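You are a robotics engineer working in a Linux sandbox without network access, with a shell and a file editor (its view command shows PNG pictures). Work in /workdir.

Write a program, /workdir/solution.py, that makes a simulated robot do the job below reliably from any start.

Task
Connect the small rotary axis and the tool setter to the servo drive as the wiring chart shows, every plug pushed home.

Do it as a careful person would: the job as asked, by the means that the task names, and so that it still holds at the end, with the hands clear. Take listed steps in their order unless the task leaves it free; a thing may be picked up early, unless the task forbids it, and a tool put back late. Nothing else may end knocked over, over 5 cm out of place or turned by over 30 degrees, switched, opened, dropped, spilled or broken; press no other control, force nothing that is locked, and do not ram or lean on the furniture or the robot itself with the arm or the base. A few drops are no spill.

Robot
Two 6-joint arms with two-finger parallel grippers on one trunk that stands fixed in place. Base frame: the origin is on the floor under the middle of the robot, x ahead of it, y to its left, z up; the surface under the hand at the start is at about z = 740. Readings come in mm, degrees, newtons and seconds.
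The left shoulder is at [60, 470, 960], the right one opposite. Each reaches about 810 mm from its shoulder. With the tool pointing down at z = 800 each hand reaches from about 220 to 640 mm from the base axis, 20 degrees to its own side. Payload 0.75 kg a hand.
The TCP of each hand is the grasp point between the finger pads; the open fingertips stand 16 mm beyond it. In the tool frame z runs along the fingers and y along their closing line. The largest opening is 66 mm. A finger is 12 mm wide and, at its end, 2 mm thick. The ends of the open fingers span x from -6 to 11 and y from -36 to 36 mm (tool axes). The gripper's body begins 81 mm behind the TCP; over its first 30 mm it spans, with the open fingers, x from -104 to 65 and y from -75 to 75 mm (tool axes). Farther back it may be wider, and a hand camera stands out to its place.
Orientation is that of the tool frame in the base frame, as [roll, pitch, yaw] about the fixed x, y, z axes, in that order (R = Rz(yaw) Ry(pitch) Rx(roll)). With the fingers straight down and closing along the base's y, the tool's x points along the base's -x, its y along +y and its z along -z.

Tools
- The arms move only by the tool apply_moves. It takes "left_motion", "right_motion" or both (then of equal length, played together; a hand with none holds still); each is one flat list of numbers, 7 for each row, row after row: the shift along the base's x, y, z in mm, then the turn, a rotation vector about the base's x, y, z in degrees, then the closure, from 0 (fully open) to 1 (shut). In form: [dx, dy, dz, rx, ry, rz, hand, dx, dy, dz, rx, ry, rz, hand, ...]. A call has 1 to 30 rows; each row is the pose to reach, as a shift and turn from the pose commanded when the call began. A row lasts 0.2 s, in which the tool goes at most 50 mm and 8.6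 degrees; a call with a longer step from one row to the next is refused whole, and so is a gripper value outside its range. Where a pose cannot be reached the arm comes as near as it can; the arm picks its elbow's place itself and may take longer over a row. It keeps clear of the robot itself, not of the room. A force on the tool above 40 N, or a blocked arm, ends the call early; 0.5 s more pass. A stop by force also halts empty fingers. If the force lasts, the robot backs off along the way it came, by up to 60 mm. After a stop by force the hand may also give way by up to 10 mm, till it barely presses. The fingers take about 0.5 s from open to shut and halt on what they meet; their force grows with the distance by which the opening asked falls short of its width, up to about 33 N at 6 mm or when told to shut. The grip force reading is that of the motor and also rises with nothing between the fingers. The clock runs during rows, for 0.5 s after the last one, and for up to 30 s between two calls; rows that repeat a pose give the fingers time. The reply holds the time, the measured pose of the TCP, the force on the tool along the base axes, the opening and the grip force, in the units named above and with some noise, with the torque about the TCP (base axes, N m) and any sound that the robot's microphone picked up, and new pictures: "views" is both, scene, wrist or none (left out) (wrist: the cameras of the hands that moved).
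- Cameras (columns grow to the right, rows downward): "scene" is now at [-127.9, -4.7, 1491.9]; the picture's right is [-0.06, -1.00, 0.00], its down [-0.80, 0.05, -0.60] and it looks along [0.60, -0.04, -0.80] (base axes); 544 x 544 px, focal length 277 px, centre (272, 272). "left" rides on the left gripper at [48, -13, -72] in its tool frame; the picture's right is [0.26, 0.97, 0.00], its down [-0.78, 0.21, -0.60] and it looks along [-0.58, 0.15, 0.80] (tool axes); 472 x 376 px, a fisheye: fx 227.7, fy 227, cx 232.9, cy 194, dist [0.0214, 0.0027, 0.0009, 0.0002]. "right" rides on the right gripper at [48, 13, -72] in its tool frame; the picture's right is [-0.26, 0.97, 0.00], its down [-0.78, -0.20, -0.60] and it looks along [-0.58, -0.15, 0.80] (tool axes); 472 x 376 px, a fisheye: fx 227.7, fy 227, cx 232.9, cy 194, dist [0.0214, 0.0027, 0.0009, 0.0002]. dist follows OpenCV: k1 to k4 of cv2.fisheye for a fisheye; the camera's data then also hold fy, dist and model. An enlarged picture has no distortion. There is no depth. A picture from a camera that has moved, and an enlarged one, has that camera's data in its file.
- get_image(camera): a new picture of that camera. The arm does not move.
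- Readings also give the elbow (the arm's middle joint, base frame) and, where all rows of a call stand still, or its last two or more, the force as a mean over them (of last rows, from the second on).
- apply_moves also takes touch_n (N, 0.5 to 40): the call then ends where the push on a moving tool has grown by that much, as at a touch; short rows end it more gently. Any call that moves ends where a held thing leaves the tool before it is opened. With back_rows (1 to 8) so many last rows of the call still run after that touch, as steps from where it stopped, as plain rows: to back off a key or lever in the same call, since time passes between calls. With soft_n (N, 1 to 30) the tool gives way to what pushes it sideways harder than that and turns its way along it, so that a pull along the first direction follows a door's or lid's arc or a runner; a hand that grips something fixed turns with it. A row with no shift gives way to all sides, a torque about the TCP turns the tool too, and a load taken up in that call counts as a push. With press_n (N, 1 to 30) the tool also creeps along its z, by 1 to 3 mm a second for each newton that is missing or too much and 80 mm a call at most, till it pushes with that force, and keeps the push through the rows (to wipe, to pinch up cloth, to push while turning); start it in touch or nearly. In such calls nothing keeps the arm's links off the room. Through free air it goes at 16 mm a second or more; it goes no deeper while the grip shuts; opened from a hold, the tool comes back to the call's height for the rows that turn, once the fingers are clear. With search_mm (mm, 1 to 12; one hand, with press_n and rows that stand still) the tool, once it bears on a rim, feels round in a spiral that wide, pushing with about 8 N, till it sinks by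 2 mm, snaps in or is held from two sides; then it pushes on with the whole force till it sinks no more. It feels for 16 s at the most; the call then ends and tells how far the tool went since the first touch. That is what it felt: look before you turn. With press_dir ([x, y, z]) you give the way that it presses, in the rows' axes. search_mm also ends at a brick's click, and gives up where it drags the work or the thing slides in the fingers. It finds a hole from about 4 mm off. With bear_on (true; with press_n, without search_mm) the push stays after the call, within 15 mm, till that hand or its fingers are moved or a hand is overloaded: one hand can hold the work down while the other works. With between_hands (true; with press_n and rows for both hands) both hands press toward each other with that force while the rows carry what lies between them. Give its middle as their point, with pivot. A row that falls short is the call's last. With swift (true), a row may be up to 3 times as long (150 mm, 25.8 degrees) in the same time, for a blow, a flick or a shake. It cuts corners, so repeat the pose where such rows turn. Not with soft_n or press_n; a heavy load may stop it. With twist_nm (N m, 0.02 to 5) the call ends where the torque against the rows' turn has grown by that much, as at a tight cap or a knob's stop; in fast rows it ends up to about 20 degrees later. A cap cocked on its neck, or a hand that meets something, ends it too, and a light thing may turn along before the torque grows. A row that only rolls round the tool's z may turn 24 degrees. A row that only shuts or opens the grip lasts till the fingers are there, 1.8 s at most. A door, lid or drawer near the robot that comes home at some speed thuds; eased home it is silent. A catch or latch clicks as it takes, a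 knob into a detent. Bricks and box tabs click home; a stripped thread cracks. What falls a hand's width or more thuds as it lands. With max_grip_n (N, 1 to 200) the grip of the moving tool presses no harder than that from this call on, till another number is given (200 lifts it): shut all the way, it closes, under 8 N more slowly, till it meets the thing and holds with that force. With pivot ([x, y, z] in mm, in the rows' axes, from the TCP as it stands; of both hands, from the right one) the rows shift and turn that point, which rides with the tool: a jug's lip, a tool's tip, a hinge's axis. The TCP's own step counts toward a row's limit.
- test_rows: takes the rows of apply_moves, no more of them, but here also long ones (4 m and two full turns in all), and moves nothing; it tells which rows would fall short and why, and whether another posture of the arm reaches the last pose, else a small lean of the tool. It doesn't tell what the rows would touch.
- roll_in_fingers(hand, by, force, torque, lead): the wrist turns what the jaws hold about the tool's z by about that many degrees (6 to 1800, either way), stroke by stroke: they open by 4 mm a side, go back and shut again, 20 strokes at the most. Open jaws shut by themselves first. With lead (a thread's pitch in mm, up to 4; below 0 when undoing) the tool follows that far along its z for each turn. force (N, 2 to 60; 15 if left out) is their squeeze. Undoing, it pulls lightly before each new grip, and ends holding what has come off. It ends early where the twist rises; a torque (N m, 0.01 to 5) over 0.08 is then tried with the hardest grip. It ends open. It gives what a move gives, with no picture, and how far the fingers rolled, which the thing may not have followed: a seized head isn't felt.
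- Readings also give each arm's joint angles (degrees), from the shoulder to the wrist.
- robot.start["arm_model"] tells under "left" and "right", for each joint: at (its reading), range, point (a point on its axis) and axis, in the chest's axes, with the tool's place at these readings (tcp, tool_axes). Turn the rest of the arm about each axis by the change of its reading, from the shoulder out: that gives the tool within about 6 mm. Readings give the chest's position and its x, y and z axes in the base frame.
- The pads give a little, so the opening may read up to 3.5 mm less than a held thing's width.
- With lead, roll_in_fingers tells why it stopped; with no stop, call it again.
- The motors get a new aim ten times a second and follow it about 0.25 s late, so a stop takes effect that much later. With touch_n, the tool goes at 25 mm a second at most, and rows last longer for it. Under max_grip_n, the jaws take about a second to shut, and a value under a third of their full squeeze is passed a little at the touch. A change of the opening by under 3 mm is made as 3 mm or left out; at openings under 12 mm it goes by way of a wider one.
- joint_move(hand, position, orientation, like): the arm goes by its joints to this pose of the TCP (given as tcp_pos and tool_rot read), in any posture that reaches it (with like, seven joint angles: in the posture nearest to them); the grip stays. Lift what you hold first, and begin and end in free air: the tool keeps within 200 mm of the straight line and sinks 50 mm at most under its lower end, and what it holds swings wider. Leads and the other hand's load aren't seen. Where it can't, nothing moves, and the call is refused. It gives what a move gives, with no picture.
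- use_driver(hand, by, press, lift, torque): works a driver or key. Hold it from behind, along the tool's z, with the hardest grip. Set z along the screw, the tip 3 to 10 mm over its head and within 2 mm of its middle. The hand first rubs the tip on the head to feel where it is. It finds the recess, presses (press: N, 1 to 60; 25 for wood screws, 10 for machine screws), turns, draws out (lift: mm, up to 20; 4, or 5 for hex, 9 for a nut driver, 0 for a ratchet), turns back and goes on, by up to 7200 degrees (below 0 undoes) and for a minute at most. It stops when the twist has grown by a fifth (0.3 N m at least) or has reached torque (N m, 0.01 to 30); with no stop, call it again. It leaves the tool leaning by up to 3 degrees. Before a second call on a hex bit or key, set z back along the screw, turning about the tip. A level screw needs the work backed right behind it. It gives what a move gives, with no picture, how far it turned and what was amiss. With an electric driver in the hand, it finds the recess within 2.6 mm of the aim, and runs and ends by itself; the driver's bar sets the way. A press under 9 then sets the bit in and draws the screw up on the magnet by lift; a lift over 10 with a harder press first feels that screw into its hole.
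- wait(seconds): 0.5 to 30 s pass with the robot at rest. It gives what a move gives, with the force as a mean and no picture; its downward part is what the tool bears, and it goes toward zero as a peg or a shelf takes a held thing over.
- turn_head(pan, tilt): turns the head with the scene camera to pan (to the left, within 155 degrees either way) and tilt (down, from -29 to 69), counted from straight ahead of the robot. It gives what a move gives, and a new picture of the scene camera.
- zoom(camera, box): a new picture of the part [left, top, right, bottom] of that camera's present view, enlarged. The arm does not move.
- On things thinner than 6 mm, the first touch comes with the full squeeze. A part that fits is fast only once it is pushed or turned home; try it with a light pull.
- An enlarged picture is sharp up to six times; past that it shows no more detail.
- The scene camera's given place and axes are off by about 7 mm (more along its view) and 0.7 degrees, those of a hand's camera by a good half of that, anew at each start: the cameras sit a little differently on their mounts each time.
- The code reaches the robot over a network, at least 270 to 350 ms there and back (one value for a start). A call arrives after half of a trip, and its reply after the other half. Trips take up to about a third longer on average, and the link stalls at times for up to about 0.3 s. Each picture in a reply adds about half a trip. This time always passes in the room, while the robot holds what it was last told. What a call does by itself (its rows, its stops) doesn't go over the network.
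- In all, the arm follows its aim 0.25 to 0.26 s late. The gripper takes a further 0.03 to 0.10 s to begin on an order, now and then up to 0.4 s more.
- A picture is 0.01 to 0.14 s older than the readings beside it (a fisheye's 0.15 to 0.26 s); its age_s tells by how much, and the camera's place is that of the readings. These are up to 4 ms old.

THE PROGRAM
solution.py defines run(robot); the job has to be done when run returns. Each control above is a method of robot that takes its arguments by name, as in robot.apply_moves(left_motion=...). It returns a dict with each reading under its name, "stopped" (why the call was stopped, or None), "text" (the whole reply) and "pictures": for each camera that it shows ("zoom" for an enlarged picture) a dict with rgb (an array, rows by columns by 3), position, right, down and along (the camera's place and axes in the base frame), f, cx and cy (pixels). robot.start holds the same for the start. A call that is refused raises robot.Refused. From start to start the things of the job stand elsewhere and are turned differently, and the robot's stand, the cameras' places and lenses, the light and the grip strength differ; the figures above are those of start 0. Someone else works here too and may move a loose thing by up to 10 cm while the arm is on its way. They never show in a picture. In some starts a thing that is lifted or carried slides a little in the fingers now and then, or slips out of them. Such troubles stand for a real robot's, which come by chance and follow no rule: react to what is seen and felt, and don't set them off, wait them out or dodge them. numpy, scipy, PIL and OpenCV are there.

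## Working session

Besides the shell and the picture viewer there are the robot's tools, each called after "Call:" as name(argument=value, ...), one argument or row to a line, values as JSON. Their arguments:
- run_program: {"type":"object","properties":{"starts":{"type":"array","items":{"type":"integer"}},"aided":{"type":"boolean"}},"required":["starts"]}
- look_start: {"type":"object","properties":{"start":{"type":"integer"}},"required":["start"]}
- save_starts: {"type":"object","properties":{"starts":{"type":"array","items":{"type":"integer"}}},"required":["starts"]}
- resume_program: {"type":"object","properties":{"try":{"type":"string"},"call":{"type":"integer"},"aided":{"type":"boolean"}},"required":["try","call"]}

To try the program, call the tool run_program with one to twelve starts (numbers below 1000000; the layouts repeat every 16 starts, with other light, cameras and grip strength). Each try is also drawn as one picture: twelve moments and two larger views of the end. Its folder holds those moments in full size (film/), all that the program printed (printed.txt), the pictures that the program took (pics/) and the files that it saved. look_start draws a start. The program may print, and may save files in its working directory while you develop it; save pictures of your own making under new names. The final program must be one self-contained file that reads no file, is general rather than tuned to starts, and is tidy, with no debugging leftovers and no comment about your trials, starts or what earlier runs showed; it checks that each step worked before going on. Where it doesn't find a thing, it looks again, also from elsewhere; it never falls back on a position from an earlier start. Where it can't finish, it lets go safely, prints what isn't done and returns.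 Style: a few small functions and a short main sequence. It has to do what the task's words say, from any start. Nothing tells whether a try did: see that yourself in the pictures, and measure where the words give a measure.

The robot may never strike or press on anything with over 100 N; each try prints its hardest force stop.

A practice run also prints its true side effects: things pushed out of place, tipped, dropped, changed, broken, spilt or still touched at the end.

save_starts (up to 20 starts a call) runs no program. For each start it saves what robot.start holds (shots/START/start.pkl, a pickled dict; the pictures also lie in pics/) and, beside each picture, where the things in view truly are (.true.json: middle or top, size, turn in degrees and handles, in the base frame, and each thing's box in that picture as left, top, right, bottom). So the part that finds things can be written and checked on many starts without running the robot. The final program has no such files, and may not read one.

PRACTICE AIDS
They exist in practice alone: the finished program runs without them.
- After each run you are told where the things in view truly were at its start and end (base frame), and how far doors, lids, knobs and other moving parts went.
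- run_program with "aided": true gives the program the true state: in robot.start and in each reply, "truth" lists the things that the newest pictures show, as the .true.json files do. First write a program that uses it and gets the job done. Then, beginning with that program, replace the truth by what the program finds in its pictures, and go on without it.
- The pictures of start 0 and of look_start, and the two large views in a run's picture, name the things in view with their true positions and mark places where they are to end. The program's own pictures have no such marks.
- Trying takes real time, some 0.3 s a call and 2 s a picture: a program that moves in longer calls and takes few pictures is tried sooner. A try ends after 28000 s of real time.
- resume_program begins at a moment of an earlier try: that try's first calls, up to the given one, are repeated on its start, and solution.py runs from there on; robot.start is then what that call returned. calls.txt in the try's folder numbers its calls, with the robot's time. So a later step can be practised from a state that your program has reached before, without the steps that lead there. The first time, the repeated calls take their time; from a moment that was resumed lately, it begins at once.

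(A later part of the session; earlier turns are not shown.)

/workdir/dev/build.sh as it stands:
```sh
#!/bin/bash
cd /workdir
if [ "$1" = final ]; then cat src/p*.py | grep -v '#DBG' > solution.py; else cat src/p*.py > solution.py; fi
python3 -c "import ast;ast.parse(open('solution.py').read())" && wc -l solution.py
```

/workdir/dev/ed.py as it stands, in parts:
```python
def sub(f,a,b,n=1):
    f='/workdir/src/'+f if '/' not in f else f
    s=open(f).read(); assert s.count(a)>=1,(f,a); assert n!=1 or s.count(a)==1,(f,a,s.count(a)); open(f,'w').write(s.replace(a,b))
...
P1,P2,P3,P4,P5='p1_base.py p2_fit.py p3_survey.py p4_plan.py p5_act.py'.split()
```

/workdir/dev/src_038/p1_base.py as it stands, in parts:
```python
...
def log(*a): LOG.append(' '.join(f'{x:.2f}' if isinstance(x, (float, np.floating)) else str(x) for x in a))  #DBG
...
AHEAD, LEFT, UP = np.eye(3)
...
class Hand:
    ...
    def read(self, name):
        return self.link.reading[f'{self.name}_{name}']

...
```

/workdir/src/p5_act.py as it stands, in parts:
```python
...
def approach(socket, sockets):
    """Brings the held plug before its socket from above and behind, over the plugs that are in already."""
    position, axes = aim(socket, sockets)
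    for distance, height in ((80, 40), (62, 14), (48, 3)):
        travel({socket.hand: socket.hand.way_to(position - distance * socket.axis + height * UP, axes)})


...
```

```bash
cd /workdir; cat src/p5_act.py
```

```text
# ---------------------------------------------------------------- handling one plug

def see_plug(hand, colour, guess, within, box=CLOSE_UP):
    view = hand.look(box)
    plug = fit_plug(view, colour, guess, within)
    if plug is None:
        raise Setback(f'the {colour} plug is not where it was')
    return plug, view


def see_held_plug(hand, colour):
    """Checks that the last move went through, and looks how the plug now sits in the fingers."""
    if hand.gap < 3:
        raise Setback(f'the {colour} plug slipped out of the fingers')
    plug, view = see_plug(hand, colour, hand.absolute(hand.held), 10)
    hand.held = hand.relative(plug)
    return plug, view


def travel(ways):
    """Carries held plugs: each hand goes its way, given as a shift and a turn."""
    link = next(iter(ways)).link
    link.move(ways, step=20)
    if link.reading['stopped'] or any(length(hand.force) > 20 for hand in ways):
        raise Setback('a plug was not carried freely: ' + (link.reading['stopped'] or 'its lead pulls'))


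def reach_for(grasp, part):
    """Brings the open fingers over a part; the grasp counts as failed till something is gripped."""
    hand = grasp.hand
    hand.opening = grasp.opening
    position, axes = grasp.pose(part)
    hand.failed.append((position, axes))
    for way in ([-40, 0, 110], [-22, 0, 50]):
        hand.go(position + way, axes)
        if hand.link.reading['stopped'] or length(position + way - hand.position) > 50:
            raise Setback(f'the {hand.name} hand did not get there')


def descend(hand, position, axes):
    """Comes down between whatever lies beside the fingers; over the table, till they bear lightly on it."""
    down = unit(across(axes[:, 2], np.cross(UP, axes[:, 1]) / length(axes[:2, 1])))
    for height in (20, 12):
        hand.go(position - height * down, axes)
        if hand.link.reading['stopped'] or length(hand.force) > 18:
            raise Setback(f'something is in the way of the {hand.name} hand')
    hand.go(position + 12 * on_table(position - 15 * UP) * down, axes, step=3, touch_n=12)


def shut(hand, least):
    """Shuts in two stages; on the table, a rolled hand sinks as its lower finger comes in."""
    sink = 12 * abs(hand.axes[2, 1]) * on_table(hand.position - 15 * UP)
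    for opening in (hand.opening - 9, 0):
        hand.opening = opening
        hand.move(-sink * UP)
    if not least < hand.gap < 18:
        raise Setback(f'the {hand.name} hand did not get a grip')


def pick(grasp, socket, plug):
    """Steers the fingers round a socket's plug by the hand's camera and shuts them."""
    hand, colour = grasp.hand, socket.colour
    reach_for(grasp, plug)
    plug, _ = see_plug(hand, colour, plug, 35, WIDE)
    for slack in (1, 1, 1.3):
        position, axes = grasp.pose(plug)
        hand.go(position + [-12, 0, 30], axes)
        plug, _ = see_plug(hand, colour, plug, 10, WIDE)
        descend(hand, grasp.pose(plug)[0], axes)
        plug, _ = see_plug(hand, colour, plug, 10)
        miss = (grasp.pose(plug)[0] - hand.position) @ hand.axes
        log('  miss', miss)  #DBG
        if (abs(miss + [0, 0, 2]) < np.array([4, 5, 5.5]) * slack).all():
            break
        hand.move([-10, 0, 75])
    else:
        raise Setback(f'the fingers did not get round the {colour} plug')
    point, axis = hand.relative(plug)
    hand.held = Part(point * [1, 0, 1], axis)
    shut(hand, 10)
    plug, view = see_held_plug(hand, colour)
    log('  gripped', hand.held.point + (PAD - hand.held.point) @ hand.held.axis * hand.held.axis, hand.held.axis * 100, hand.gap)  #DBG
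    socket.buried = covered(view, plug)
    if socket.buried:
        raise Setback(f'another lead lies over the {colour} plug')
    hand.failed.pop()


def let_go(hand, way):
    hand.held = None
    hand.open_to(29)
    hand.move(way)


def see_cable(hand, colour, guess, within, sockets):
    view = hand.look(WIDE)
    cable = cable_near(trace_lead([view], colour, sockets), guess, within)
    log('  cable', f'#{view.number}', *((cable.point, yaw_of(cable.axis)) if cable else ())); keep('cable', view, cable or guess)  #DBG
    if cable is None or cable.axis @ guess.axis < 0.8:
        raise Setback(f'the {colour} cable is not where it was')
    return cable


def tow(loose, taker, sockets, table, hands):
    """Pinches a plug's cable and draws the plug along the table to where a hand can take it better."""
    grasp, cable = plan_pinch(loose, sockets, table, hands)
    hand, (way, turn) = grasp.hand, plan_tow(loose, taker, grasp, cable, sockets, table)
    log('TOW', loose.colour, loose.plug.point, hand.name, 'at', cable.point, yaw_of(cable.axis), 'tilt', grasp.tilt, 'roll', grasp.roll, 'by', way, turn[2])  #DBG
    reach_for(grasp, cable)
    cable = see_cable(hand, loose.colour, cable, 30, sockets)
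    position, axes = grasp.pose(cable)
    hand.go(position + [-12, 0, 30], axes)
    descend(hand, grasp.pose(see_cable(hand, loose.colour, cable, 12, sockets))[0], axes)
    shut(hand, 0.7)
    hand.move(way * [0.15, 0, 0] + 35 * UP, step=10)
    if hand.gap < 0.7:
        raise Setback(f'the {loose.colour} cable slipped out of the fingers')
    hand.failed.pop()
    hand.move(way * [0.15, 0.8, 0], step=5, touch_n=16)
    hand.move(way * [0.7, 0.2, 0], turn, step=5, touch_n=16)
    hand.move(-40 * UP, step=5, touch_n=12)
    let_go(hand, 100 * UP)


def aim(socket, sockets):
    """Checks how the plug sits in the fingers, and gives the hand's pose for it just before its socket."""
    hand = socket.hand
    see_held_plug(hand, socket.colour)
    tilt, along = np.degrees(np.arcsin(hand.held.axis[2])), (PAD - hand.held.point) @ hand.held.axis
    if not (8 < tilt < 42 and -20 < along < 1 and (hand.held.point + along * hand.held.axis)[2] < 16):
        raise Setback(f'the {socket.colour} plug has moved too far in the fingers')
    axes = attitude(socket.axis, tilt, plan_insertion(socket, sockets, tilt)[1])
    log('  held', along, tilt, 'depth', (hand.held.point + along * hand.held.axis)[2], 'roll', plan_insertion(socket, sockets, tilt)[1], 'gap', hand.gap, hand.read('gripper_force'))  #DBG
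    return socket.point - PIN_END * socket.axis - axes @ hand.held.point, axes


def lift_lead(lead, sockets):
    """Brings the ends of a lead before their sockets together, so that none swings free; the second one waits aside."""
    rooms = {socket.hand: socket.point[0] - socket.hand.position[0] for socket in lead}
    travel({hand: ([np.interp(room, (60, 160), (-35, 10)), 0, 95], np.zeros(3)) for hand, room in rooms.items()})
    ways = {}
    for socket, aside in zip(lead, (0, 290)):
        position, axes = aim(socket, sockets)
        position += (lead[0].point - socket.point) * LEFT + [-95, aside, 40]
        ways[socket.hand] = socket.hand.way_to(position, axes)
    travel(ways)


def approach(socket, sockets):
    """Brings the held plug before its socket from above and behind, over the plugs that are in already."""
    position, axes = aim(socket, sockets)
    for distance, height in ((80, 40), (62, 14), (48, 3)):
        travel({socket.hand: socket.hand.way_to(position - distance * socket.axis + height * UP, axes)})


def sight_ring(socket):
    """Finds the ring beyond the held plug, edging aside while the finger under the camera hides much of it."""
    hand = socket.hand
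    for least in (0.72, 0.72, 0.65, 0.55):
        plug, view = see_held_plug(hand, socket.colour)
        ring = fit_ring(view, Part(socket.point, socket.axis), plug, least)
        if ring:
            return ring
        hand.move(3 * socket.axis - 7 * hand.side * LEFT, step=5)
    raise Setback(f'the socket for the {socket.colour} plug was not seen')


def line_up(socket):
    """Steers the pin to just before the hole, always forward to keep the joints' play taken up. Gives the ring."""
    hand, ring = socket.hand, sight_ring(socket)
    for distance in (37, 28, 20, 12, 5):
        plug, view = see_held_plug(hand, socket.colour)
        seen = fit_ring(view, ring, plug, 0.7) if distance >= 20 else None
        ring = seen or fit_ring(view, ring, plug, 0.3, in_plane=True) or ring
        upright = turn_between(ring.axis, socket.axis)   # the wrist is not quite turned as it reads
        turn = turn_between(plug.axis, ring.axis) if distance > 10 else np.eye(3)
        tip = hand.position + turn @ (plug.point + PIN_END * plug.axis - hand.position)
        log('  tip-ring', upright @ (plug.point + PIN_END * plug.axis - ring.point), 'angle', np.degrees(upright @ plug.axis - socket.axis)[1:])  #DBG
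        goal = hand.position + upright @ (ring.point - tip) - distance * socket.axis
        hand.move(goal - hand.position, turn_vector(turn), step=5)
    log('  final miss', goal - hand.position)  #DBG
    return ring if length(across(goal - hand.position, socket.axis)) < 3 else None


def push_home(socket, ring):
    """Feels the pin into the hole, then pushes, keeping the plug straight, till it clicks or stands firm deep in."""
    hand, firm = socket.hand, 0
    hand.link.clicked = False
    first, most, step = hand.position, 0, -1  #DBG
    hand.move((0, 0, 0), press_n=10, press_dir=socket.axis.tolist(), search_mm=4)
    for _ in range(26):
        step += 1  #DBG
        plug, view = see_held_plug(hand, socket.colour)
        pin, lever = plug.point + PIN_END * plug.axis - ring.point, PIN_END - (PAD - hand.held.point) @ hand.held.axis
        push = -hand.force @ socket.axis
        firm += push > 22 and distance_to_ring(view, plug) < SEATED + 0.6
        log('  push', step, distance_to_ring(view, plug), 'pin', pin, 'e', across(lever * plug.axis, ring.axis)[1:], 'lever', lever); most = max(most, -hand.force[0])  #DBG
        astray = length(across(pin, ring.axis)) > 6 or lever < PIN_END - 1
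        if hand.link.clicked or firm > 3 or astray or snagged(view, plug, socket.colour):
            break
        hand.move(hand.lead_for(np.clip(27 - push, -2, 2.5) * socket.axis) + 0.8 * across(lever * plug.axis, ring.axis))
    log('PUSH', socket.colour, hand.name, 'clicked', hand.link.clicked, 'steps', step, 'travel', (hand.position - first) @ socket.axis, 'most', most, 'pin', pin, 'lever', lever)  #DBG
    hand.relax()
    return hand.link.clicked or firm > 3


def back_off(socket):
    """Draws the held plug straight out, harder if it does not come, and then up and away."""
    hand, start = socket.hand, socket.hand.position
    hand.move(-25 * socket.axis, step=10)
    if (start - hand.position) @ socket.axis < 8:
        hand.move(hand.lead_for(-10 * socket.axis), step=5)
    hand.move(-50 * socket.axis + 50 * UP, step=10)


def plug_in(socket, sockets):
    """Puts the held plug home and lets go of it."""
    hand = socket.hand
    for _ in range(3):
        approach(socket, sockets)
        ring = line_up(socket)
        if ring and push_home(socket, ring):
            socket.filled = True
            let_go(hand, -55 * hand.axes[:, 2] + 10 * UP)
            return inspect(socket)
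        back_off(socket)
    raise Setback(f'the {socket.colour} plug did not go home')


def inspect(socket):
    """Looks from where the hand is whether the socket holds its plug, and whether that is home. Gives the plug."""
    view = socket.hand.look(WIDE)
    plug = fit_plug(view, socket.colour, socket.seat, 20)
    socket.filled = plug is not None
    socket.home = socket.filled and distance_to_ring(view, plug) < SEATED + 2.5
    log('INSPECT', socket.colour, socket.hand.name, socket.home, plug and distance_to_ring(view, plug))  #DBG
    return plug


def check_socket(socket, sockets):
    """Has a close look at a socket in doubt; a plug that stands in it but is not home is drawn out and put in anew."""
    hand, grasp = socket.hand, Grasp(socket.hand, -9, TILT, plan_insertion(socket, sockets, TILT)[1])
    log('CHECK', socket.colour, hand.name)  #DBG
    position, axes = grasp.pose(socket.seat)
    hand.opening = 40
    for height in (45, 10):
        hand.go(position - 50 * axes[:, 2] + height * UP, axes)
    plug = inspect(socket)
    if socket.filled and not socket.home:
        socket.tries += 1
        pick(grasp, socket, plug)
        socket.filled = False
        back_off(socket)
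        plug_in(socket, sockets)
    hand.park()


# ---------------------------------------------------------------- the job

def look_round(head, hands, sockets):
    """With the hands out of the way, notes which sockets are filled and gives pictures of the table."""
    for hand in hands:
        hand.park()
    middle = np.mean([socket.point for socket in sockets], axis=0)
    views = [head.look(np.array([middle[0] - 140, middle[1] + y, TABLE_Z]), 220) for y in (-240, 30, 300)]
    for view in views: keep('table', view)  #DBG
    look_over_sockets(views, sockets)
    return views


def look_with_hands(hands):
    """Pictures of the table from above, for a plug that the scene camera does not show well."""
    views = []
    for hand in hands:
        for y in (400, 230, 60):
            hand.go(np.array([330, hand.side * y, TABLE_Z + 190]), attitude(AHEAD, -10))
            views.append(hand.look(WIDE))
            keep('table', views[-1])  #DBG
        hand.park()
    return views


def ends_of(lead, table):
    """The loose plugs of a lead, from right to left like its sockets."""
    ends = [loose for loose in table.plugs if loose.colour == lead[0].colour]
    return sorted(ends, key=lambda loose: loose.plug.point[1])


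def well_seen(lead, table):
    return sum(loose.score > 0.7 for loose in ends_of(lead, table)) == len(lead)


def hidden_end(colour, sockets, table):
    """Where a plug must lie that does not show: beyond the stretch of its cable that is farthest from its socket."""
    trace = table.traces[colour]
    fixed = max((socket for socket in sockets if socket.colour == colour), key=lambda socket: socket.filled)
    for tip in sorted(trace, key=lambda point: -length(point - fixed.point)):
        stretch = cable_near(trace, Part(tip, tip - trace[length(trace - tip) < 25].mean(0)), 3)
        if stretch:
            return Loose(colour, Part(stretch.point - BOOT_END * stretch.axis, stretch.axis), 0)
    raise Setback(f'the {colour} lead was not found')


def hindrance(lead, sockets, table):
    """How much the lead, once in, would lie over the other loose plugs and narrow the room at the other sockets."""
    right, left = lead[0].point, lead[-1].point
    points = [loose.plug.point for loose in table.plugs if loose.colour != lead[0].colour]
    covering = sum(max(1 - (right[0] - x) / 250, 0) * max(1 - max(right[1] - y, y - left[1], 0) / 80, 0)
                   for x, y, _ in points)
    after = [replace(socket, filled=True) if socket in lead else socket for socket in sockets]
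    narrowing = [plan_insertion(socket, after, TILT)[0] - plan_insertion(socket, sockets, TILT)[0]
                 for socket in after if not socket.filled]
    return covering + sum(narrowing)


def next_lead(sockets, table):
    """Of the leads whose ends show: one with a single loose end, else one fenced in, else the handiest on top."""
    def rank(lead):
        ends, own = ends_of(lead, table), table.traces[lead[0].colour]
        others = [table.traces[other[0].colour] for other in leads if other is not lead]
        free = not any(fenced(middle_of(loose.plug), table) for loose in ends)
        under = sum(lies_under(own, other) > lies_under(other, own) for other in others)
        return len(ends) < len(lead), len(lead), free, under, hindrance(lead, sockets, table)

    leads = open_leads(sockets)
    log('  rank', *[f'{lead[0].colour} {np.array(rank(lead))}' for lead in leads])  #DBG
    return min(leads, key=rank)


def in_the_way(lead, sockets, table):
    """The loose plugs of other leads, each with its socket, that would lie right under the plugs of this one."""
    pairs = [pair for other in open_leads(sockets) if other != lead for pair in zip(other, ends_of(other, table))]
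    return [(socket, loose) for socket, loose in pairs
            if socket.tries < 2 and min(length(middle_of(loose.plug) - own.seat.point) for own in lead) < 100]


def work_on(lead, sockets, table, hands):
    """Draws a plug that is out of sight, in the way or awkward to take to a better place, or else plugs the lead in."""
    ends = ends_of(lead, table)
    if not ends:
        log('  hidden end')  #DBG
        return tow(hidden_end(lead[0].colour, sockets, table), lead[0].hand, sockets, table, hands)
    if len(ends) < len(lead):
        lead = [min(lead, key=lambda socket: length(socket.point - ends[0].plug.point))]
    for socket, loose in in_the_way(lead, sockets, table) if len(lead) > 1 else []:
        socket.tries += 1
        log('  in the way')  #DBG
        return tow(loose, socket.hand, sockets, table, hands)
    plans = [plan_grasp(loose, socket, sockets, table) for socket, loose in zip(lead, ends)]
    log('  cost', [round(float(cost), 1) for cost, _ in plans])  #DBG
    for socket, loose, (cost, grasp) in zip(lead, ends, plans):
        if socket.buried or cost > 3.5 + socket.tries:
            socket.buried = False
            return tow(loose, socket.hand, sockets, table, hands)
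    for socket, loose, (_, grasp) in zip(lead, ends, plans):
        log('PLUG', loose.colour, loose.plug.point, grasp.hand.name, 'along', grasp.along, 'tilt', grasp.tilt, 'roll', grasp.roll)  #DBG
        pick(grasp, socket, loose.plug)
    lift_lead(lead, sockets)
    for socket in lead:
        plug_in(socket, sockets)
        socket.hand.park()


def open_leads(sockets):
    """The empty sockets that are still worth a try, lead by lead, each from right to left."""
    leads = [[socket for socket in sockets[::-1] if socket.colour == colour and not socket.filled] for colour in HUES]
    return [lead for lead in leads if lead and max(socket.tries for socket in lead) < MOST_TRIES]


def in_doubt(sockets):
    return [socket for socket in sockets if socket.filled and not socket.home and socket.tries < MOST_TRIES]


def take_step(head, hands, sockets):
    """Settles the sockets in doubt and works on one lead. Tells whether there was anything left to do."""
    views = look_round(head, hands, sockets)
    for socket in in_doubt(sockets):
        check_socket(socket, sockets)
    if not open_leads(sockets):
        return bool(in_doubt(sockets))
    table = read_table(views, sockets, head.plugs)
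    lead = next_lead(sockets, table)
    for socket in lead:
        socket.tries += 1
    if not well_seen(lead, table):
        table = table._replace(plugs=read_table(views + look_with_hands(hands), sockets, head.plugs).plugs)
    head.plugs = [loose for loose in table.plugs if loose.score > 0.7]
    work_on(lead, sockets, table, hands)
    return True


def free_hand(hand, sockets):
    """After a setback: lays down what the hand still holds, well before the sockets, and lifts it clear."""
    ahead = sockets[0].axis
    if hand.held and hand.gap > 3 and not on_table(hand.position):
        hand.move(-max(130 - (sockets[0].point - hand.position) @ ahead, 0) * ahead, step=10)
        plug = hand.absolute(hand.held)
        axes = turn_between(plug.axis, unit(across(plug.axis, UP))) @ hand.axes
        position = np.append(plug.point[:2], TABLE_Z + BODY_RADIUS) - axes @ hand.held.point
        hand.go(position + 42 * UP, axes, step=20)
        with suppress(Setback):
            descend(hand, position, axes)
    if hand.held or hand.position[2] < BOX_TOP + 30:
        let_go(hand, 100 * UP - 20 * ahead)


def find_sockets(head, hands):
    for aside in (0, 8, -25, 25):
        try:
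            return survey(head, hands, aside)
        except Setback as setback:
            print(setback)
            log('SETBACK', setback)  #DBG
    return []


def report(sockets):
    if not sockets:
        return 'Not done: nothing is plugged in.'
    left = [f'socket {k} from the left ({socket.colour})' for k, socket in enumerate(sockets, 1) if not socket.home]
    return 'Not done: ' + ', '.join(left) if left else 'All seven plugs are home.'


def run(robot):
    link = Link(robot)
    head, hands = Head(link), [Hand(link, 'left'), Hand(link, 'right')]
    sockets = find_sockets(head, hands)
    for _ in range(MOST_STEPS if sockets else 0):
        try:
            if not take_step(head, hands, sockets):
                break
        except (Setback, robot.Refused) as setback:
            print(setback)
            log('SETBACK', setback)  #DBG
            for hand in hands:
                free_hand(hand, sockets)
    for hand in hands:
        hand.park()
    print(report(sockets))
_run = run  #DBG
def run(robot):  #DBG
    try: _run(robot)  #DBG
    except Exception: log('CRASH', traceback.format_exc()); print(traceback.format_exc())  #DBG
    finally: open('log.txt', 'w').write('\n'.join(LOG) + '\n'); pickle.dump(KEPT, open('out.pkl', 'wb'))  #DBG
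```

```bash
cd /workdir; grep -n 'PLUG orange\|PUSH orange\|SETBACK' runs/039_start121/log.txt; awk '/PUSH orange right/{f=1} f' runs/039_start121/log.txt | grep -v '^    ' | head -120 | cut -c1-170
```

```text
316:SETBACK another lead lies over the blue plug
561:PLUG orange [ 244.5 -226.4  748.3] right along -9 tilt 25 roll -12
584:PLUG orange [263.8 268.2 748.3] left along -9 tilt 25 roll 0
669:PUSH orange right clicked True steps 10 travel 16.10 most 12.90 pin [9.9 0.1 1.3] lever 35.25
718:PUSH orange left clicked False steps 0 travel 2.99 most 14.20 pin [-2.  -2.6 -9.9] lever 30.47
765:PUSH orange left clicked False steps 0 travel 3.39 most 15.70 pin [ -1.8  -2.  -10.6] lever 30.78
811:PUSH orange left clicked False steps 0 travel 3.19 most 15.20 pin [-1.9 -1.6 -9.7] lever 30.76
815:SETBACK the orange plug did not go home
828:PLUG orange [377.7  26.8 748.3] left along -9 tilt 25 roll 0
889:PUSH orange left clicked False steps 0 travel 4.70 most 5.60 pin [ -3.6   1.1 -25.7] lever 30.47
894:SETBACK the orange plug has moved too far in the fingers
907:PLUG orange [372.2  22.1 748.3] left along -9 tilt 25 roll 0
968:PUSH orange left clicked False steps 0 travel 3.29 most 15.80 pin [-2.1 -2.1 -9.7] lever 32.16
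1015:PUSH orange left clicked False steps 0 travel 6.31 most 8.10 pin [ -3.8   2.1 -24.6] lever 31.28
1077:PUSH orange left clicked True steps 5 travel 15.10 most 21.70 pin [ 9.3 -2.7  2.5] lever 30.58
PUSH orange right clicked True steps 10 travel 16.10 most 12.90 pin [9.9 0.1 1.3] lever 35.25
  fit_plug #178 orange [ 488.2 -164.9  792.4] 1.66 -3.84 score 0.89 share 0.85 
INSPECT orange right True 11.50
  fit_plug #179 orange [383.9 123.7 829.7] 1.12 -2.82 score 0.85 share 0.79 
  held -8.86 25.11 depth 9.57 roll 0 gap 15.50 32.70
  fit_plug #180 orange [427.9  21.5 789.1] 0.57 0.13 score 0.85 share 0.81 
  fit_ring #180 [513.7  27.  795.4] [ 9.7 -2.2] score 0.30 share 0.08
  fit_plug #181 orange [432.7  13.6 789. ] 0.47 0.32 score 0.85 share 0.82 
  fit_ring #181 [500.5  17.8 785.4] [-1.4 -4.7] score 0.47 share 0.36
  fit_plug #182 orange [436.4   7.4 788.3] 0.58 0.26 score 0.86 share 0.79 
  fit_ring #182 [500.9  17.5 785.3] [-1.4 -4.5] score 0.62 share 0.64
  fit_plug #183 orange [439.5   0.4 787.4] 0.60 0.25 score 0.85 share 0.82 
  fit_ring #183 [499.8  17.  785.6] [-0.5 -3.9] score 0.87 share 0.90
  fit_plug #184 orange [439.5   0.2 787.5] 0.54 0.30 score 0.86 share 0.81 
  fit_ring #184 [499.8  17.1 785.6] [-0.6 -3.8] score 0.88 share 0.92
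  tip-ring [-38.  -17.3  -0.5] angle [1.2 4.1]
  fit_plug #185 orange [437.7  18.8 771.2] -0.51 -4.77 score 0.86 share 0.75 
  fit_ring #185 [498.2  16.3 786.8] [-8.  -5.5] score 0.41 share 0.25
  fit_ring #185 [499.8  16.1 786.6] [-0.6 -3.8] score 0.39 share 0.24
  tip-ring [-39.    0.9 -18.8] angle [ 0.1 -0.9]
  fit_plug #186 orange [445.8  20.8 784. ] -0.40 -4.73 score 0.85 share 0.75 
  fit_ring #186 [502.1  17.9 783.6] [-19.9 -13.7] score 0.31 share 0.14
  fit_ring #186 [499.9  15.6 787. ] [-0.6 -3.8] score 0.31 share 0.08
  tip-ring [-31.8   3.1  -5.6] angle [ 0.2 -0.9]
  fit_plug #187 orange [458.1  14.5 800.7] -0.78 -3.17 score 0.85 share 0.78 
  fit_ring #187 [500.1  12.8 792.8] [-0.6 -3.8] score 0.18 share 0.06
  tip-ring [-20.5  -3.2  12.6] angle [-0.1  0.7]
  fit_plug #188 orange [469.8  16.9 801.2] -0.61 -2.94 score 0.85 share 0.77 
  fit_ring #188 [500.   20.4 789.9] [-0.6 -3.8] score 0.16 share 0.04
  tip-ring [-9.  -0.6 13.9] angle [0.  0.9]
  final miss [ 0.3 -0.   0.2]
  fit_plug #189 orange [475.9  15.1 777.5] -1.63 -4.84 score 0.85 share 0.77 
  push 0 16.50 pin [-2.  -2.6 -9.9] e [-0.5 -0.5] lever 30.47
PUSH orange left clicked False steps 0 travel 2.99 most 14.20 pin [-2.  -2.6 -9.9] lever 30.47
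  fit_plug #190 orange [409.3  17.1 823.5] -0.37 -3.47 score 0.85 share 0.80 
  held -8.44 25.08 depth 9.76 roll 0 gap 15.50 33.20
  fit_plug #191 orange [429.9  23.1 788.8] 1.23 0.28 score 0.86 share 0.81 
  fit_ring #191 [463.9  30.2 804.3] [-4.7  3. ] score 0.32 share 0.06
  fit_plug #192 orange [434.   16.1 788.9] 1.05 -0.30 score 0.86 share 0.78 
  fit_ring #192 [517.3  22.3 778.9] [-15.2 -15.2] score 0.40 share 0.23
  fit_plug #193 orange [437.5   9.1 788.7] 1.07 -0.28 score 0.85 share 0.78 
  fit_ring #193 [502.2  18.2 785. ] [-2.2 -5.3] score 0.55 share 0.55
  fit_plug #194 orange [440.    1.5 788.5] 1.06 -0.30 score 0.85 share 0.82 
  fit_ring #194 [499.5  17.4 786. ] [-0.3 -3.4] score 0.82 share 0.84
  fit_plug #195 orange [440.1   1.  788.6] 1.03 -0.28 score 0.85 share 0.78 
  fit_ring #195 [499.7  17.3 785.8] [-0.5 -3.7] score 0.86 share 0.86
  tip-ring [-37.5 -16.5   0.2] angle [1.6 3.4]
  fit_plug #196 orange [437.4  20.  769.3] -0.55 -5.19 score 0.85 share 0.75 
  fit_ring #196 [510.8  19.7 783.2] [-14.1 -16.1] score 0.36 share 0.28
  fit_ring #196 [499.7  16.3 786.4] [-0.5 -3.7] score 0.32 share 0.19
  tip-ring [-39.2   1.9 -21.1] angle [-0.  -1.5]
  fit_plug #197 orange [445.5  19.2 786. ] -0.51 -4.40 score 0.85 share 0.76 
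  fit_ring #197 [521.6  20.7 776.9] [ -0.5 -18.9] score 0.36 share 0.18
  fit_ring #197 [499.8  16.  786.2] [-0.5 -3.7] score 0.33 share 0.17
  tip-ring [-32.1   1.2  -3.7] angle [ 0.  -0.7]
  fit_plug #198 orange [459.2  14.5 801.3] -0.60 -2.92 score 0.85 share 0.77 
  fit_ring #198 [499.6  18.6 784.6] [-0.5 -3.7] score 0.16 share 0.05
  tip-ring [-19.4  -3.3  13.1] angle [-0.1  0.8]
  fit_plug #199 orange [468.9  15.4 800.6] -0.97 -3.07 score 0.85 share 0.76 
  fit_ring #199 [499.8  16.7 787.2] [-0.5 -3.7] score 0.16 share 0.01
  tip-ring [-9.6 -2.4 13. ] angle [-0.4  0.7]
  final miss [0.3 0.2 0.5]
  fit_plug #200 orange [476.   16.1 777.3] -1.84 -5.20 score 0.85 share 0.72 
  push 0 17.50 pin [ -1.8  -2.  -10.6] e [-0.7 -0.8] lever 30.78
PUSH orange left clicked False steps 0 travel 3.39 most 15.70 pin [ -1.8  -2.  -10.6] lever 30.78
  fit_plug #201 orange [415.8  22.4 823.5] -0.65 -3.65 score 0.85 share 0.76 
  held -8.49 25.85 depth 10.03 roll 0 gap 15.20 33.20
  fit_plug #202 orange [427.7  21.8 788.6] 0.66 0.42 score 0.86 share 0.80 
  fit_ring #202 [521.   43.2 787.5] [  8.7 -14.5] score 0.26 share 0.03
  fit_plug #203 orange [432.7  13.8 789. ] 0.37 0.60 score 0.85 share 0.79 
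  fit_ring #203 [494.   16.4 787.7] [-2.5 -0.3] score 0.44 share 0.30
  fit_plug #204 orange [436.5   8.  788.4] 0.67 0.48 score 0.85 share 0.81 
  fit_ring #204 [500.8  17.9 785.3] [-0.4 -4.1] score 0.59 share 0.60
  fit_plug #205 orange [440.2   1.  789.3] 0.65 0.52 score 0.85 share 0.81 
  fit_ring #205 [499.8  17.5 785.7] [-0.3 -3.6] score 0.83 share 0.85
  fit_plug #206 orange [440.3   0.8 789.5] 0.62 0.54 score 0.85 share 0.79 
  fit_ring #206 [499.8  17.5 785.7] [-0.4 -3.7] score 0.85 share 0.85
  tip-ring [-37.5 -17.    1.5] angle [1.  4.2]
  fit_plug #207 orange [438.3  18.9 772.8] -0.36 -4.66 score 0.85 share 0.76 
  fit_ring #207 [475.   28.2 795.4] [ -8.8 -21.2] score 0.40 share 0.08
  fit_ring #207 [499.9  16.2 786.4] [-0.4 -3.7] score 0.34 share 0.21
  tip-ring [-38.6   0.8 -17.2] angle [ 0. -1.]
  fit_plug #208 orange [445.5  20.8 781.4] -0.43 -4.50 score 0.84 share 0.75 
  fit_ring #208 [511.1   0.8 762.3] [-8.7  6.3] score 0.30 share 0.11
  fit_ring #208 [500.   17.2 788.7] [-0.4 -3.7] score 0.29 share 0.05
  tip-ring [-31.9   2.8  -8.1] angle [-0.1 -0.8]
  fit_plug #209 orange [458.8  14.7 800. ] -0.41 -3.12 score 0.85 share 0.76 
  fit_ring #209 [500.2  14.2 791. ] [-0.4 -3.7] score 0.18 share 0.01
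  tip-ring [-19.8  -3.2  11.8] angle [-0.   0.6]
  fit_plug #210 orange [468.8  15.6 801.7] -0.34 -2.82 score 0.84 share 0.76 
  fit_ring #210 [499.9  18.8 787.3] [-0.4 -3.7] score 0.16 share 0.00
  tip-ring [-10.   -2.2  14.3] angle [0.  0.9]
  final miss [ 0.7 -1.1  0.3]
  fit_plug #211 orange [476.   16.4 777.9] -1.36 -4.86 score 0.84 share 0.74 
  push 0 15.50 pin [-1.9 -1.6 -9.7] e [-0.5 -0.6] lever 30.76
PUSH orange left clicked False steps 0 travel 3.19 most 15.20 pin [-1.9 -1.6 -9.7] lever 30.76
SETBACK the orange plug did not go home
  sockets [ 85.3  86.8  84.5 -16.   87.   86.7  86.9] [-0.  -0.9 -0.9 -0.  -0.9 -0.9 -0. ]
  loose orange [377.7  26.8 748.3] -6 0.93
  rank orange [0 1 1 0 0]
  cost [0.2]
PLUG orange [377.7  26.8 748.3] left along -9 tilt 25 roll 0
  fit_plug #215 orange [376.6  23.4 750.2] -4.64 -2.80 score 0.91 share 0.91 
  fit_plug #216 orange [377.2  22.2 750.4] -4.72 -2.93 score 0.93 share 0.89 
  fit_plug #217 orange [378.9  22.3 750.6] -4.59 -2.70 score 0.92 share 0.86 
  miss [-0.6  0.   0.5]
  fit_plug #218 orange [379.1  22.4 750.7] -4.37 -2.84 score 0.85 share 0.77 
  gripped [3.7 0.4 9.2] [-90.4   0.5  42.8] 15.50
  fit_plug #219 orange [374.8  25.5 829.7] -3.63 -4.51 score 0.84 share 0.76 
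  held -9.01 25.94 depth 8.67 roll 0 gap 15.30 33.30
  fit_plug #220 orange [383.5  18.  838.3] 0.49 0.65 score 0.85 share 0.75 
  held -9.79 25.74 depth 9.04 roll 0 gap 15.30 33.20
  fit_plug #221 orange [426.5  19.  789.1] 0.89 -0.24 score 0.83 share 0.80 
  fit_ring #221 [483.7  36.1 796.3] [-1.9 -9.3] score 0.32 share 0.11
  fit_plug #222 orange [431.   12.7 789.1] 0.95 -0.29 score 0.85 share 0.78 
  fit_ring #222 [497.7  17.6 785.5] [-12.2  -3.3] score 0.45 share 0.31
  fit_plug #223 orange [434.7   7.1 789.7] 1.11 -0.26 score 0.85 share 0.79 
  fit_ring #223 [500.4  17.7 785.3] [-1.9 -4.1] score 0.58 share 0.60
  fit_plug #224 orange [437.6   1.  788.9] 1.13 -0.24 score 0.85 share 0.79 
  fit_ring #224 [499.8  17.2 785.5] [-0.6 -3.8] score 0.81 share 0.85
```

```bash
cd /workdir; sed -n 672,722p runs/039_start121/log.txt | cut -c1-200
```

```text
    r t: 723.0 by [-19.2   0.1  61.6] [0. 0. 0.] p [ 468.8 -168.5  856.5] F [ 3.7  3.1 -0.9] gap 28.50 0.20
  fit_plug #178 orange [ 488.2 -164.9  792.4] 1.66 -3.84 score 0.89 share 0.85 
INSPECT orange right True 11.50
    r t: 727.3 by [-188.8 -301.7  203.7] [ 0.9 21.2 -0. ] p [ 283.3 -464.9 1074.2] F [ 0.3 -0.1 -2.2] gap 28.50 0.20
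  fit_plug #179 orange [383.9 123.7 829.7] 1.12 -2.82 score 0.85 share 0.79 
  held -8.86 25.11 depth 9.57 roll 0 gap 15.50 32.70
    l t: 730.5 by [  11.7 -101.8   -4.2] [ 0.8 -2.8 -0.5] p [386.8  23.8 838.1] F [-1.7  4.1  0.8] gap 15.50 32.70
    l t: 731.9 by [ 17.9  -2.3 -27.8] [ 0.2 -0.1  0.1] p [401.8  21.3 809.7] F [-1.8  4.3  0.3] gap 15.50 32.90
    l t: 733.0 by [ 16.9   0.2 -10.4] [-0.2 -0.2 -0.2] p [418.4  21.1 799.8] F [-3.2  3.1  0.1] gap 15.50 32.70
  fit_plug #180 orange [427.9  21.5 789.1] 0.57 0.13 score 0.85 share 0.81 
  fit_ring #180 [513.7  27.  795.4] [ 9.7 -2.2] score 0.30 share 0.08
    l t: 735.6 by [ 3. -7. -0.] [0. 0. 0.] p [423.3  13.2 799.2] F [-3.6  4.6  1.4] gap 15.50 33.20
  fit_plug #181 orange [432.7  13.6 789. ] 0.47 0.32 score 0.85 share 0.82 
  fit_ring #181 [500.5  17.8 785.4] [-1.4 -4.7] score 0.47 share 0.36
    l t: 738.1 by [ 3. -7. -0.] [0. 0. 0.] p [427.1   7.2 798.5] F [-2.4  4.9 -0.1] gap 15.50 33.40
  fit_plug #182 orange [436.4   7.4 788.3] 0.58 0.26 score 0.86 share 0.79 
  fit_ring #182 [500.9  17.5 785.3] [-1.4 -4.5] score 0.62 share 0.64
    l t: 740.5 by [ 3. -7. -0.] [0. 0. 0.] p [430.2   0.2 798. ] F [-2.   4.8  1.3] gap 15.50 33.00
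  fit_plug #183 orange [439.5   0.4 787.4] 0.60 0.25 score 0.85 share 0.82 
  fit_ring #183 [499.8  17.  785.6] [-0.5 -3.9] score 0.87 share 0.90
  fit_plug #184 orange [439.5   0.2 787.5] 0.54 0.30 score 0.86 share 0.81 
  fit_ring #184 [499.8  17.1 785.6] [-0.6 -3.8] score 0.88 share 0.92
  tip-ring [-38.  -17.3  -0.5] angle [1.2 4.1]
    l t: 744.6 by [ 1.7 17.8  2.8] [-0.   4.2 -1.2] p [429.2  18.1 782.5] F [ 3.2 -4.2 -1.1] gap 15.50 33.50
  fit_plug #185 orange [437.7  18.8 771.2] -0.51 -4.77 score 0.86 share 0.75 
  fit_ring #185 [498.2  16.3 786.8] [-8.  -5.5] score 0.41 share 0.25
  fit_ring #185 [499.8  16.1 786.6] [-0.6 -3.8] score 0.39 share 0.24
  tip-ring [-39.    0.9 -18.8] angle [ 0.1 -0.9]
    l t: 747.7 by [10.8 -1.  18.3] [-0.  -0.9 -0.1] p [437.3  20.4 794.6] F [-0.1  0.8 -2.8] gap 15.50 33.20
  fit_plug #186 orange [445.8  20.8 784. ] -0.40 -4.73 score 0.85 share 0.75 
  fit_ring #186 [502.1  17.9 783.6] [-19.9 -13.7] score 0.31 share 0.14
  fit_ring #186 [499.9  15.6 787. ] [-0.6 -3.8] score 0.31 share 0.08
  tip-ring [-31.8   3.1  -5.6] angle [ 0.2 -0.9]
    l t: 750.5 by [11.7 -3.   5.1] [-0.  -0.9 -0.2] p [449.5  14.4 811. ] F [-1.5  2.4 -1.1] gap 15.50 32.80
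  fit_plug #187 orange [458.1  14.5 800.7] -0.78 -3.17 score 0.85 share 0.78 
  fit_ring #187 [500.1  12.8 792.8] [-0.6 -3.8] score 0.18 share 0.06
  tip-ring [-20.5  -3.2  12.6] angle [-0.1  0.7]
    l t: 753.4 by [  8.6   3.1 -12.2] [0.  0.7 0.1] p [461.   16.6 812. ] F [-2.5  4.3  0.7] gap 15.50 32.90
  fit_plug #188 orange [469.8  16.9 801.2] -0.61 -2.94 score 0.85 share 0.77 
  fit_ring #188 [500.   20.4 789.9] [-0.6 -3.8] score 0.16 share 0.04
  tip-ring [-9.  -0.6 13.9] angle [0.  0.9]
    l t: 756.0 by [  4.    0.6 -13.9] [0. 0. 0.] p [464.7  17.2 797.9] F [-3.2  3.4  0.4] gap 15.50 33.30
  final miss [ 0.3 -0.   0.2]
    l t: 762.8 by [0. 0. 0.] [0. 0. 0.] p [467.7  15.1 788.6] F [-14.2   4.1  -2.9] gap 15.50 33.20 the left tool went since the first touch: [0.5, 1.6, -8.0]
  fit_plug #189 orange [475.9  15.1 777.5] -1.63 -4.84 score 0.85 share 0.77 
  push 0 16.50 pin [-2.  -2.6 -9.9] e [-0.5 -0.5] lever 30.47
PUSH orange left clicked False steps 0 travel 2.99 most 14.20 pin [-2.  -2.6 -9.9] lever 30.47
    l t: 765.0 by [-8.2 -3.3 -2.3] [0. 0. 0.] p [467.7  14.9 788.9] F [-7.9 -3.9 -1.6] gap 15.50 33.30
    l t: 766.1 by [-7.1 -5.6 -0.4] [0. 0. 0.] p [467.5  14.2 788.8] F [-2.8 -1.6 -1.4] gap 15.50 33.10
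    l t: 767.7 by [-25.   -0.1   0. ] [0. 0. 0.] p [449.2  21.6 781.5] F [ 3.6 -4.2 -1.9] gap 15.50 32.90
    l t: 770.2 by [-50.   -0.3  50. ] [0. 0. 0.] p [400.9  16.4 834.5] F [ 3.4 -4.4 -1.2] gap 15.50 33.20
```

```bash
cd /workdir; for b in 036 037 038 039; do grep -h '^PUSH' runs/${b}_start*/log.txt | awk '{print $3,$5}' | sort | uniq -c | tr '\n' ';'; echo; done; grep '^PUSH.*clicked False' runs/03[5-9]_start*/log.txt | sed 's/runs\///; s/\/log.txt//' | cut -c1-150
```

```text
      4 left False;     44 left True;      3 right False;     35 right True;
      3 left False;     48 left True;      4 right False;     35 right True;
      3 left False;     47 left True;      1 right False;     36 right True;
     11 left False;     47 left True;      1 right False;     35 right True;
036_start80:PUSH yellow left clicked False steps 0 travel 4.23 most 9.30 pin [-1.7 -1.2 -6.5] lever 35.44
036_start81:PUSH blue right clicked False steps 0 travel 4.10 most 8.60 pin [-1.3  3.5 -7.7] lever 32.57
036_start81:PUSH green right clicked False steps 0 travel 5.70 most 13.70 pin [-1.7 -0.5 -6.1] lever 33.64
036_start81:PUSH orange right clicked False steps 12 travel 19.90 most 25.90 pin [9.9 1.7 0.6] lever 34.49
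036_start87:PUSH yellow left clicked False steps 20 travel 14.10 most 28.10 pin [7.5 0.2 1.3] lever 26.90
036_start92:PUSH green left clicked False steps 15 travel 15.50 most 27.20 pin [ 9.4 -2.1  0.8] lever 28.20
036_start95:PUSH green left clicked False steps 20 travel 18.20 most 28.20 pin [11.1  0.8  0.4] lever 29.18
037_start85:PUSH orange left clicked False steps 0 travel 0.40 most 17.40 pin [-7.4 -1.  -5.9] lever 27.78
037_start93:PUSH green right clicked False steps 12 travel 18.10 most 27.10 pin [10.2 -0.4 -0.4] lever 30.39
037_start96:PUSH orange right clicked False steps 16 travel 5.97 most 29.40 pin [ 0.1 -0.7 -6. ] lever 32.78
037_start96:PUSH orange right clicked False steps 25 travel 15.81 most 29.50 pin [8.5 1.9 0.5] lever 31.87
037_start96:PUSH orange right clicked False steps 25 travel 15.31 most 29.70 pin [7.7 1.6 0.3] lever 30.41
037_start97:PUSH orange left clicked False steps 0 travel 3.10 most 7.00 pin [ -2.5   6.6 -10.4] lever 33.90
037_start98:PUSH orange left clicked False steps 0 travel 3.89 most 8.20 pin [ -2.    1.1 -12.3] lever 28.76
038_start110:PUSH green right clicked False steps 1 travel 8.78 most 10.80 pin [ 1.2 -2.7 -5.4] lever 32.26
038_start121:PUSH blue left clicked False steps 17 travel 13.68 most 27.30 pin [ 6.8 -4.6  3.2] lever 30.40
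038_start121:PUSH orange left clicked False steps 0 travel 0.69 most 17.40 pin [-5.6 -2.  -8.5] lever 32.52
038_start121:PUSH orange left clicked False steps 0 travel 1.31 most 16.20 pin [ -3.8   1.4 -11.4] lever 32.76
039_start121:PUSH blue left clicked False steps 0 travel 5.27 most 2.40 pin [-1.  -5.2  4. ] lever 28.79
039_start121:PUSH orange left clicked False steps 0 travel 2.99 most 14.20 pin [-2.  -2.6 -9.9] lever 30.47
039_start121:PUSH orange left clicked False steps 0 travel 3.39 most 15.70 pin [ -1.8  -2.  -10.6] lever 30.78
039_start121:PUSH orange left clicked False steps 0 travel 3.19 most 15.20 pin [-1.9 -1.6 -9.7] lever 30.76
039_start121:PUSH orange left clicked False steps 0 travel 4.70 most 5.60 pin [ -3.6   1.1 -25.7] lever 30.47
039_start121:PUSH orange left clicked False steps 0 travel 3.29 most 15.80 pin [-2.1 -2.1 -9.7] lever 32.16
039_start121:PUSH orange left clicked False steps 0 travel 6.31 most 8.10 pin [ -3.8   2.1 -24.6] lever 31.28
039_start148:PUSH blue right clicked False steps 16 travel 17.02 most 28.20 pin [10.9  0.3  0.9] lever 31.54
039_start77:PUSH orange left clicked False steps 13 travel 18.20 most 28.00 pin [9.2 0.3 0.8] lever 28.46
039_start82:PUSH blue left clicked False steps 0 travel 5.68 most 12.00 pin [ 0.  -9.6  6.4] lever 30.88
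039_start85:PUSH blue left clicked False steps 0 travel 4.80 most 14.60 pin [-1.5  0.5 -9.3] lever 31.67
039_start85:PUSH orange left clicked False steps 0 travel 4.09 most 16.50 pin [-2.9  2.3 -8.4] lever 30.31
```

```bash
cd /workdir; cat > dev/t90.py <<'E'
import glob,re,numpy as np
rows={'left':[],'right':[]}
for f in sorted(glob.glob('runs/03[5-9]_start*/log.txt')):
    L=open(f).read().split('\n')
    for i,l in enumerate(L):
        if 'went since the first touch' in l:
            w=[float(x) for x in re.search(r'first touch: \[(.*?)\]',l).group(1).split(',')]
            for m in L[i:]:
                if m.startswith('PUSH'): break
            pin=[float(x) for x in re.search(r'pin \[(.*?)\]',m).group(1).split()]
            rows[m.split()[2]].append((*w,*pin,m.split()[4]=='True'))
np.set_printoptions(precision=1,suppress=True,linewidth=200)
for k,r in rows.items():
    r=np.array(r); ok=r[:,6]>0
    print(k,len(r),ok.sum())
    print(' ok mean',r[ok].mean(0),'sd',r[ok].std(0))
    print(' bad',r[~ok])
E
python3 dev/t90.py; grep -h SETBACK runs/03[6-9]_start*/log.txt | sed 's/yellow\|green\|blue\|orange/C/; s/left\|right/S/' | sort | uniq -c | sort -rn
```

```text
left 207 186
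 ok mean [ 7.8 -0.3  0.6  9.1 -0.   0.6  1. ] sd [1.4 0.7 1.4 1.3 1.3 0.9 0. ]
 bad [[  1.    0.1  -2.9  -1.7  -1.2  -6.5   0. ]
 [  6.1   0.   -0.9   7.5   0.2   1.3   0. ]
 [  6.2   0.    0.5   9.4  -2.1   0.8   0. ]
 [  6.    0.2  -0.2  11.1   0.8   0.4   0. ]
 [  0.4   1.1  -5.   -7.4  -1.   -5.9   0. ]
 [  1.4  10.  -11.5  -2.5   6.6 -10.4   0. ]
 [  0.2   4.7  -8.7  -2.    1.1 -12.3   0. ]
 [  5.5  -0.7   6.3   6.8  -4.6   3.2   0. ]
 [  0.4   1.1  -7.8  -5.6  -2.   -8.5   0. ]
 [  0.4   4.9 -10.1  -3.8   1.4 -11.4   0. ]
 [  5.6  -3.    5.5  -1.   -5.2   4.    0. ]
 [  0.5   1.6  -8.   -2.   -2.6  -9.9   0. ]
 [  0.4   2.3  -7.8  -1.8  -2.  -10.6   0. ]
 [  0.3   1.8  -7.5  -1.9  -1.6  -9.7   0. ]
 [  1.9   4.6 -14.5  -3.6   1.1 -25.7   0. ]
 [  0.5   2.1  -7.2  -2.1  -2.1  -9.7   0. ]
 [  2.1   6.1 -12.5  -3.8   2.1 -24.6   0. ]
 [  7.9   1.4   1.7   9.2   0.3   0.8   0. ]
 [  0.3  -5.7   7.5   0.   -9.6   6.4   0. ]
 [  0.5   3.9  -5.6  -1.5   0.5  -9.3   0. ]
 [  2.1   4.9  -6.9  -2.9   2.3  -8.4   0. ]]
right 151 142
 ok mean [ 7.3 -0.5  0.7  9.5  0.8  0.5  1. ] sd [1.1 0.5 1.1 1.2 1.2 0.6 0. ]
 bad [[ 0.2 -0.9 -3.8 -1.3  3.5 -7.7  0. ]
 [ 0.4 -3.3 -1.7 -1.7 -0.5 -6.1  0. ]
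 [ 4.9 -0.5 -0.1  9.9  1.7  0.6  0. ]
 [ 5.  -0.3 -1.4 10.2 -0.4 -0.4  0. ]
 [ 0.3 -5.6 -2.2  0.1 -0.7 -6.   0. ]
 [ 6.   0.   0.1  8.5  1.9  0.5  0. ]
 [ 5.9  0.4 -0.5  7.7  1.6  0.3  0. ]
 [ 0.7 -2.1 -0.8  1.2 -2.7 -5.4  0. ]
 [ 5.5 -1.  -2.6 10.9  0.3  0.9  0. ]]
     13 SETBACK the socket for the C plug was not seen
      6 SETBACK the C plug has moved too far in the fingers
      6 SETBACK another lead lies over the C plug
      5 SETBACK the S hand did not get a grip
      3 SETBACK the C plug did not go home
      2 SETBACK the fingers did not get round the C plug
      2 SETBACK the C plug is not where it was
      2 SETBACK a plug was not carried freely: stopped in row 6 (S hand): the held thing left the tool; the commanded pose is now the measured one
      2 SETBACK a plug was not carried freely: stopped in row 5 (S hand): the held thing left the tool; the commanded pose is now the measured one
      1 SETBACK a plug was not carried freely: stopped in row 8 (S hand): the held thing left the tool; the commanded pose is now the measured one
      1 SETBACK a plug was not carried freely: stopped in row 13 (S hand): the held thing left the tool; the commanded pose is now the measured one
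```

```bash
cd /workdir; grep -c 'was not seen' runs/03[6-9]_start*/log.txt | grep -v ':0'; cp -r src dev/src_039; cat dev/ed.py; python3 - <<'E'
import sys; sys.path.insert(0,'dev')
from ed import *
sub(P5,'''def line_up(socket):
    """Steers the pin to just before the hole, always forward to keep the joints' play taken up. Gives the ring."""''',
'''def line_up(socket, rise):
    """Steers the pin to just before the hole, always forward to keep the joints' play taken up. Gives the ring."""''')
sub(P5,"goal = hand.position + upright @ (ring.point - tip) - distance * socket.axis","goal = hand.position + upright @ (ring.point - tip) - distance * socket.axis + rise * UP")
sub(P5,'''    """Puts the held plug home and lets go of it."""
    hand = socket.hand
    for _ in range(3):
        approach(socket, sockets)
        ring = line_up(socket)''','''    """Puts the held plug home and lets go of it. The pin is aimed a little high: one that lands low slides off."""
    hand = socket.hand
    for rise in (0.8, 3, 1.5):
        approach(socket, sockets)
        ring = line_up(socket, rise)''')
E
dev/build.sh; diff -r src dev/src_039
```

```text
runs/036_start85/log.txt:13
def sub(f,a,b,n=1):
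    f='/workdir/src/'+f if '/' not in f else f
    s=open(f).read(); assert s.count(a)>=1,(f,a); assert n!=1 or s.count(a)==1,(f,a,s.count(a)); open(f,'w').write(s.replace(a,b))
def cut(f,a,b,new):
    f='/workdir/src/'+f if '/' not in f else f
    s=open(f).read(); i=s.index(a); j=s.index(b,i) if b else len(s); open(f,'w').write(s[:i]+new+s[j:])
P1,P2,P3,P4,P5='p1_base.py p2_fit.py p3_survey.py p4_plan.py p5_act.py'.split()
1325 solution.py
diff -r src/p5_act.py dev/src_039/p5_act.py
168c168
< def line_up(socket, rise):
---
> def line_up(socket):
179c179
<         goal = hand.position + upright @ (ring.point - tip) - distance * socket.axis + rise * UP
---
>         goal = hand.position + upright @ (ring.point - tip) - distance * socket.axis
217c217
<     """Puts the held plug home and lets go of it. The pin is aimed a little high: one that lands low slides off."""
---
>     """Puts the held plug home and lets go of it."""
219c219
<     for rise in (0.8, 3, 1.5):
---
>     for _ in range(3):
221c221
<         ring = line_up(socket, rise)
---
>         ring = line_up(socket)
```

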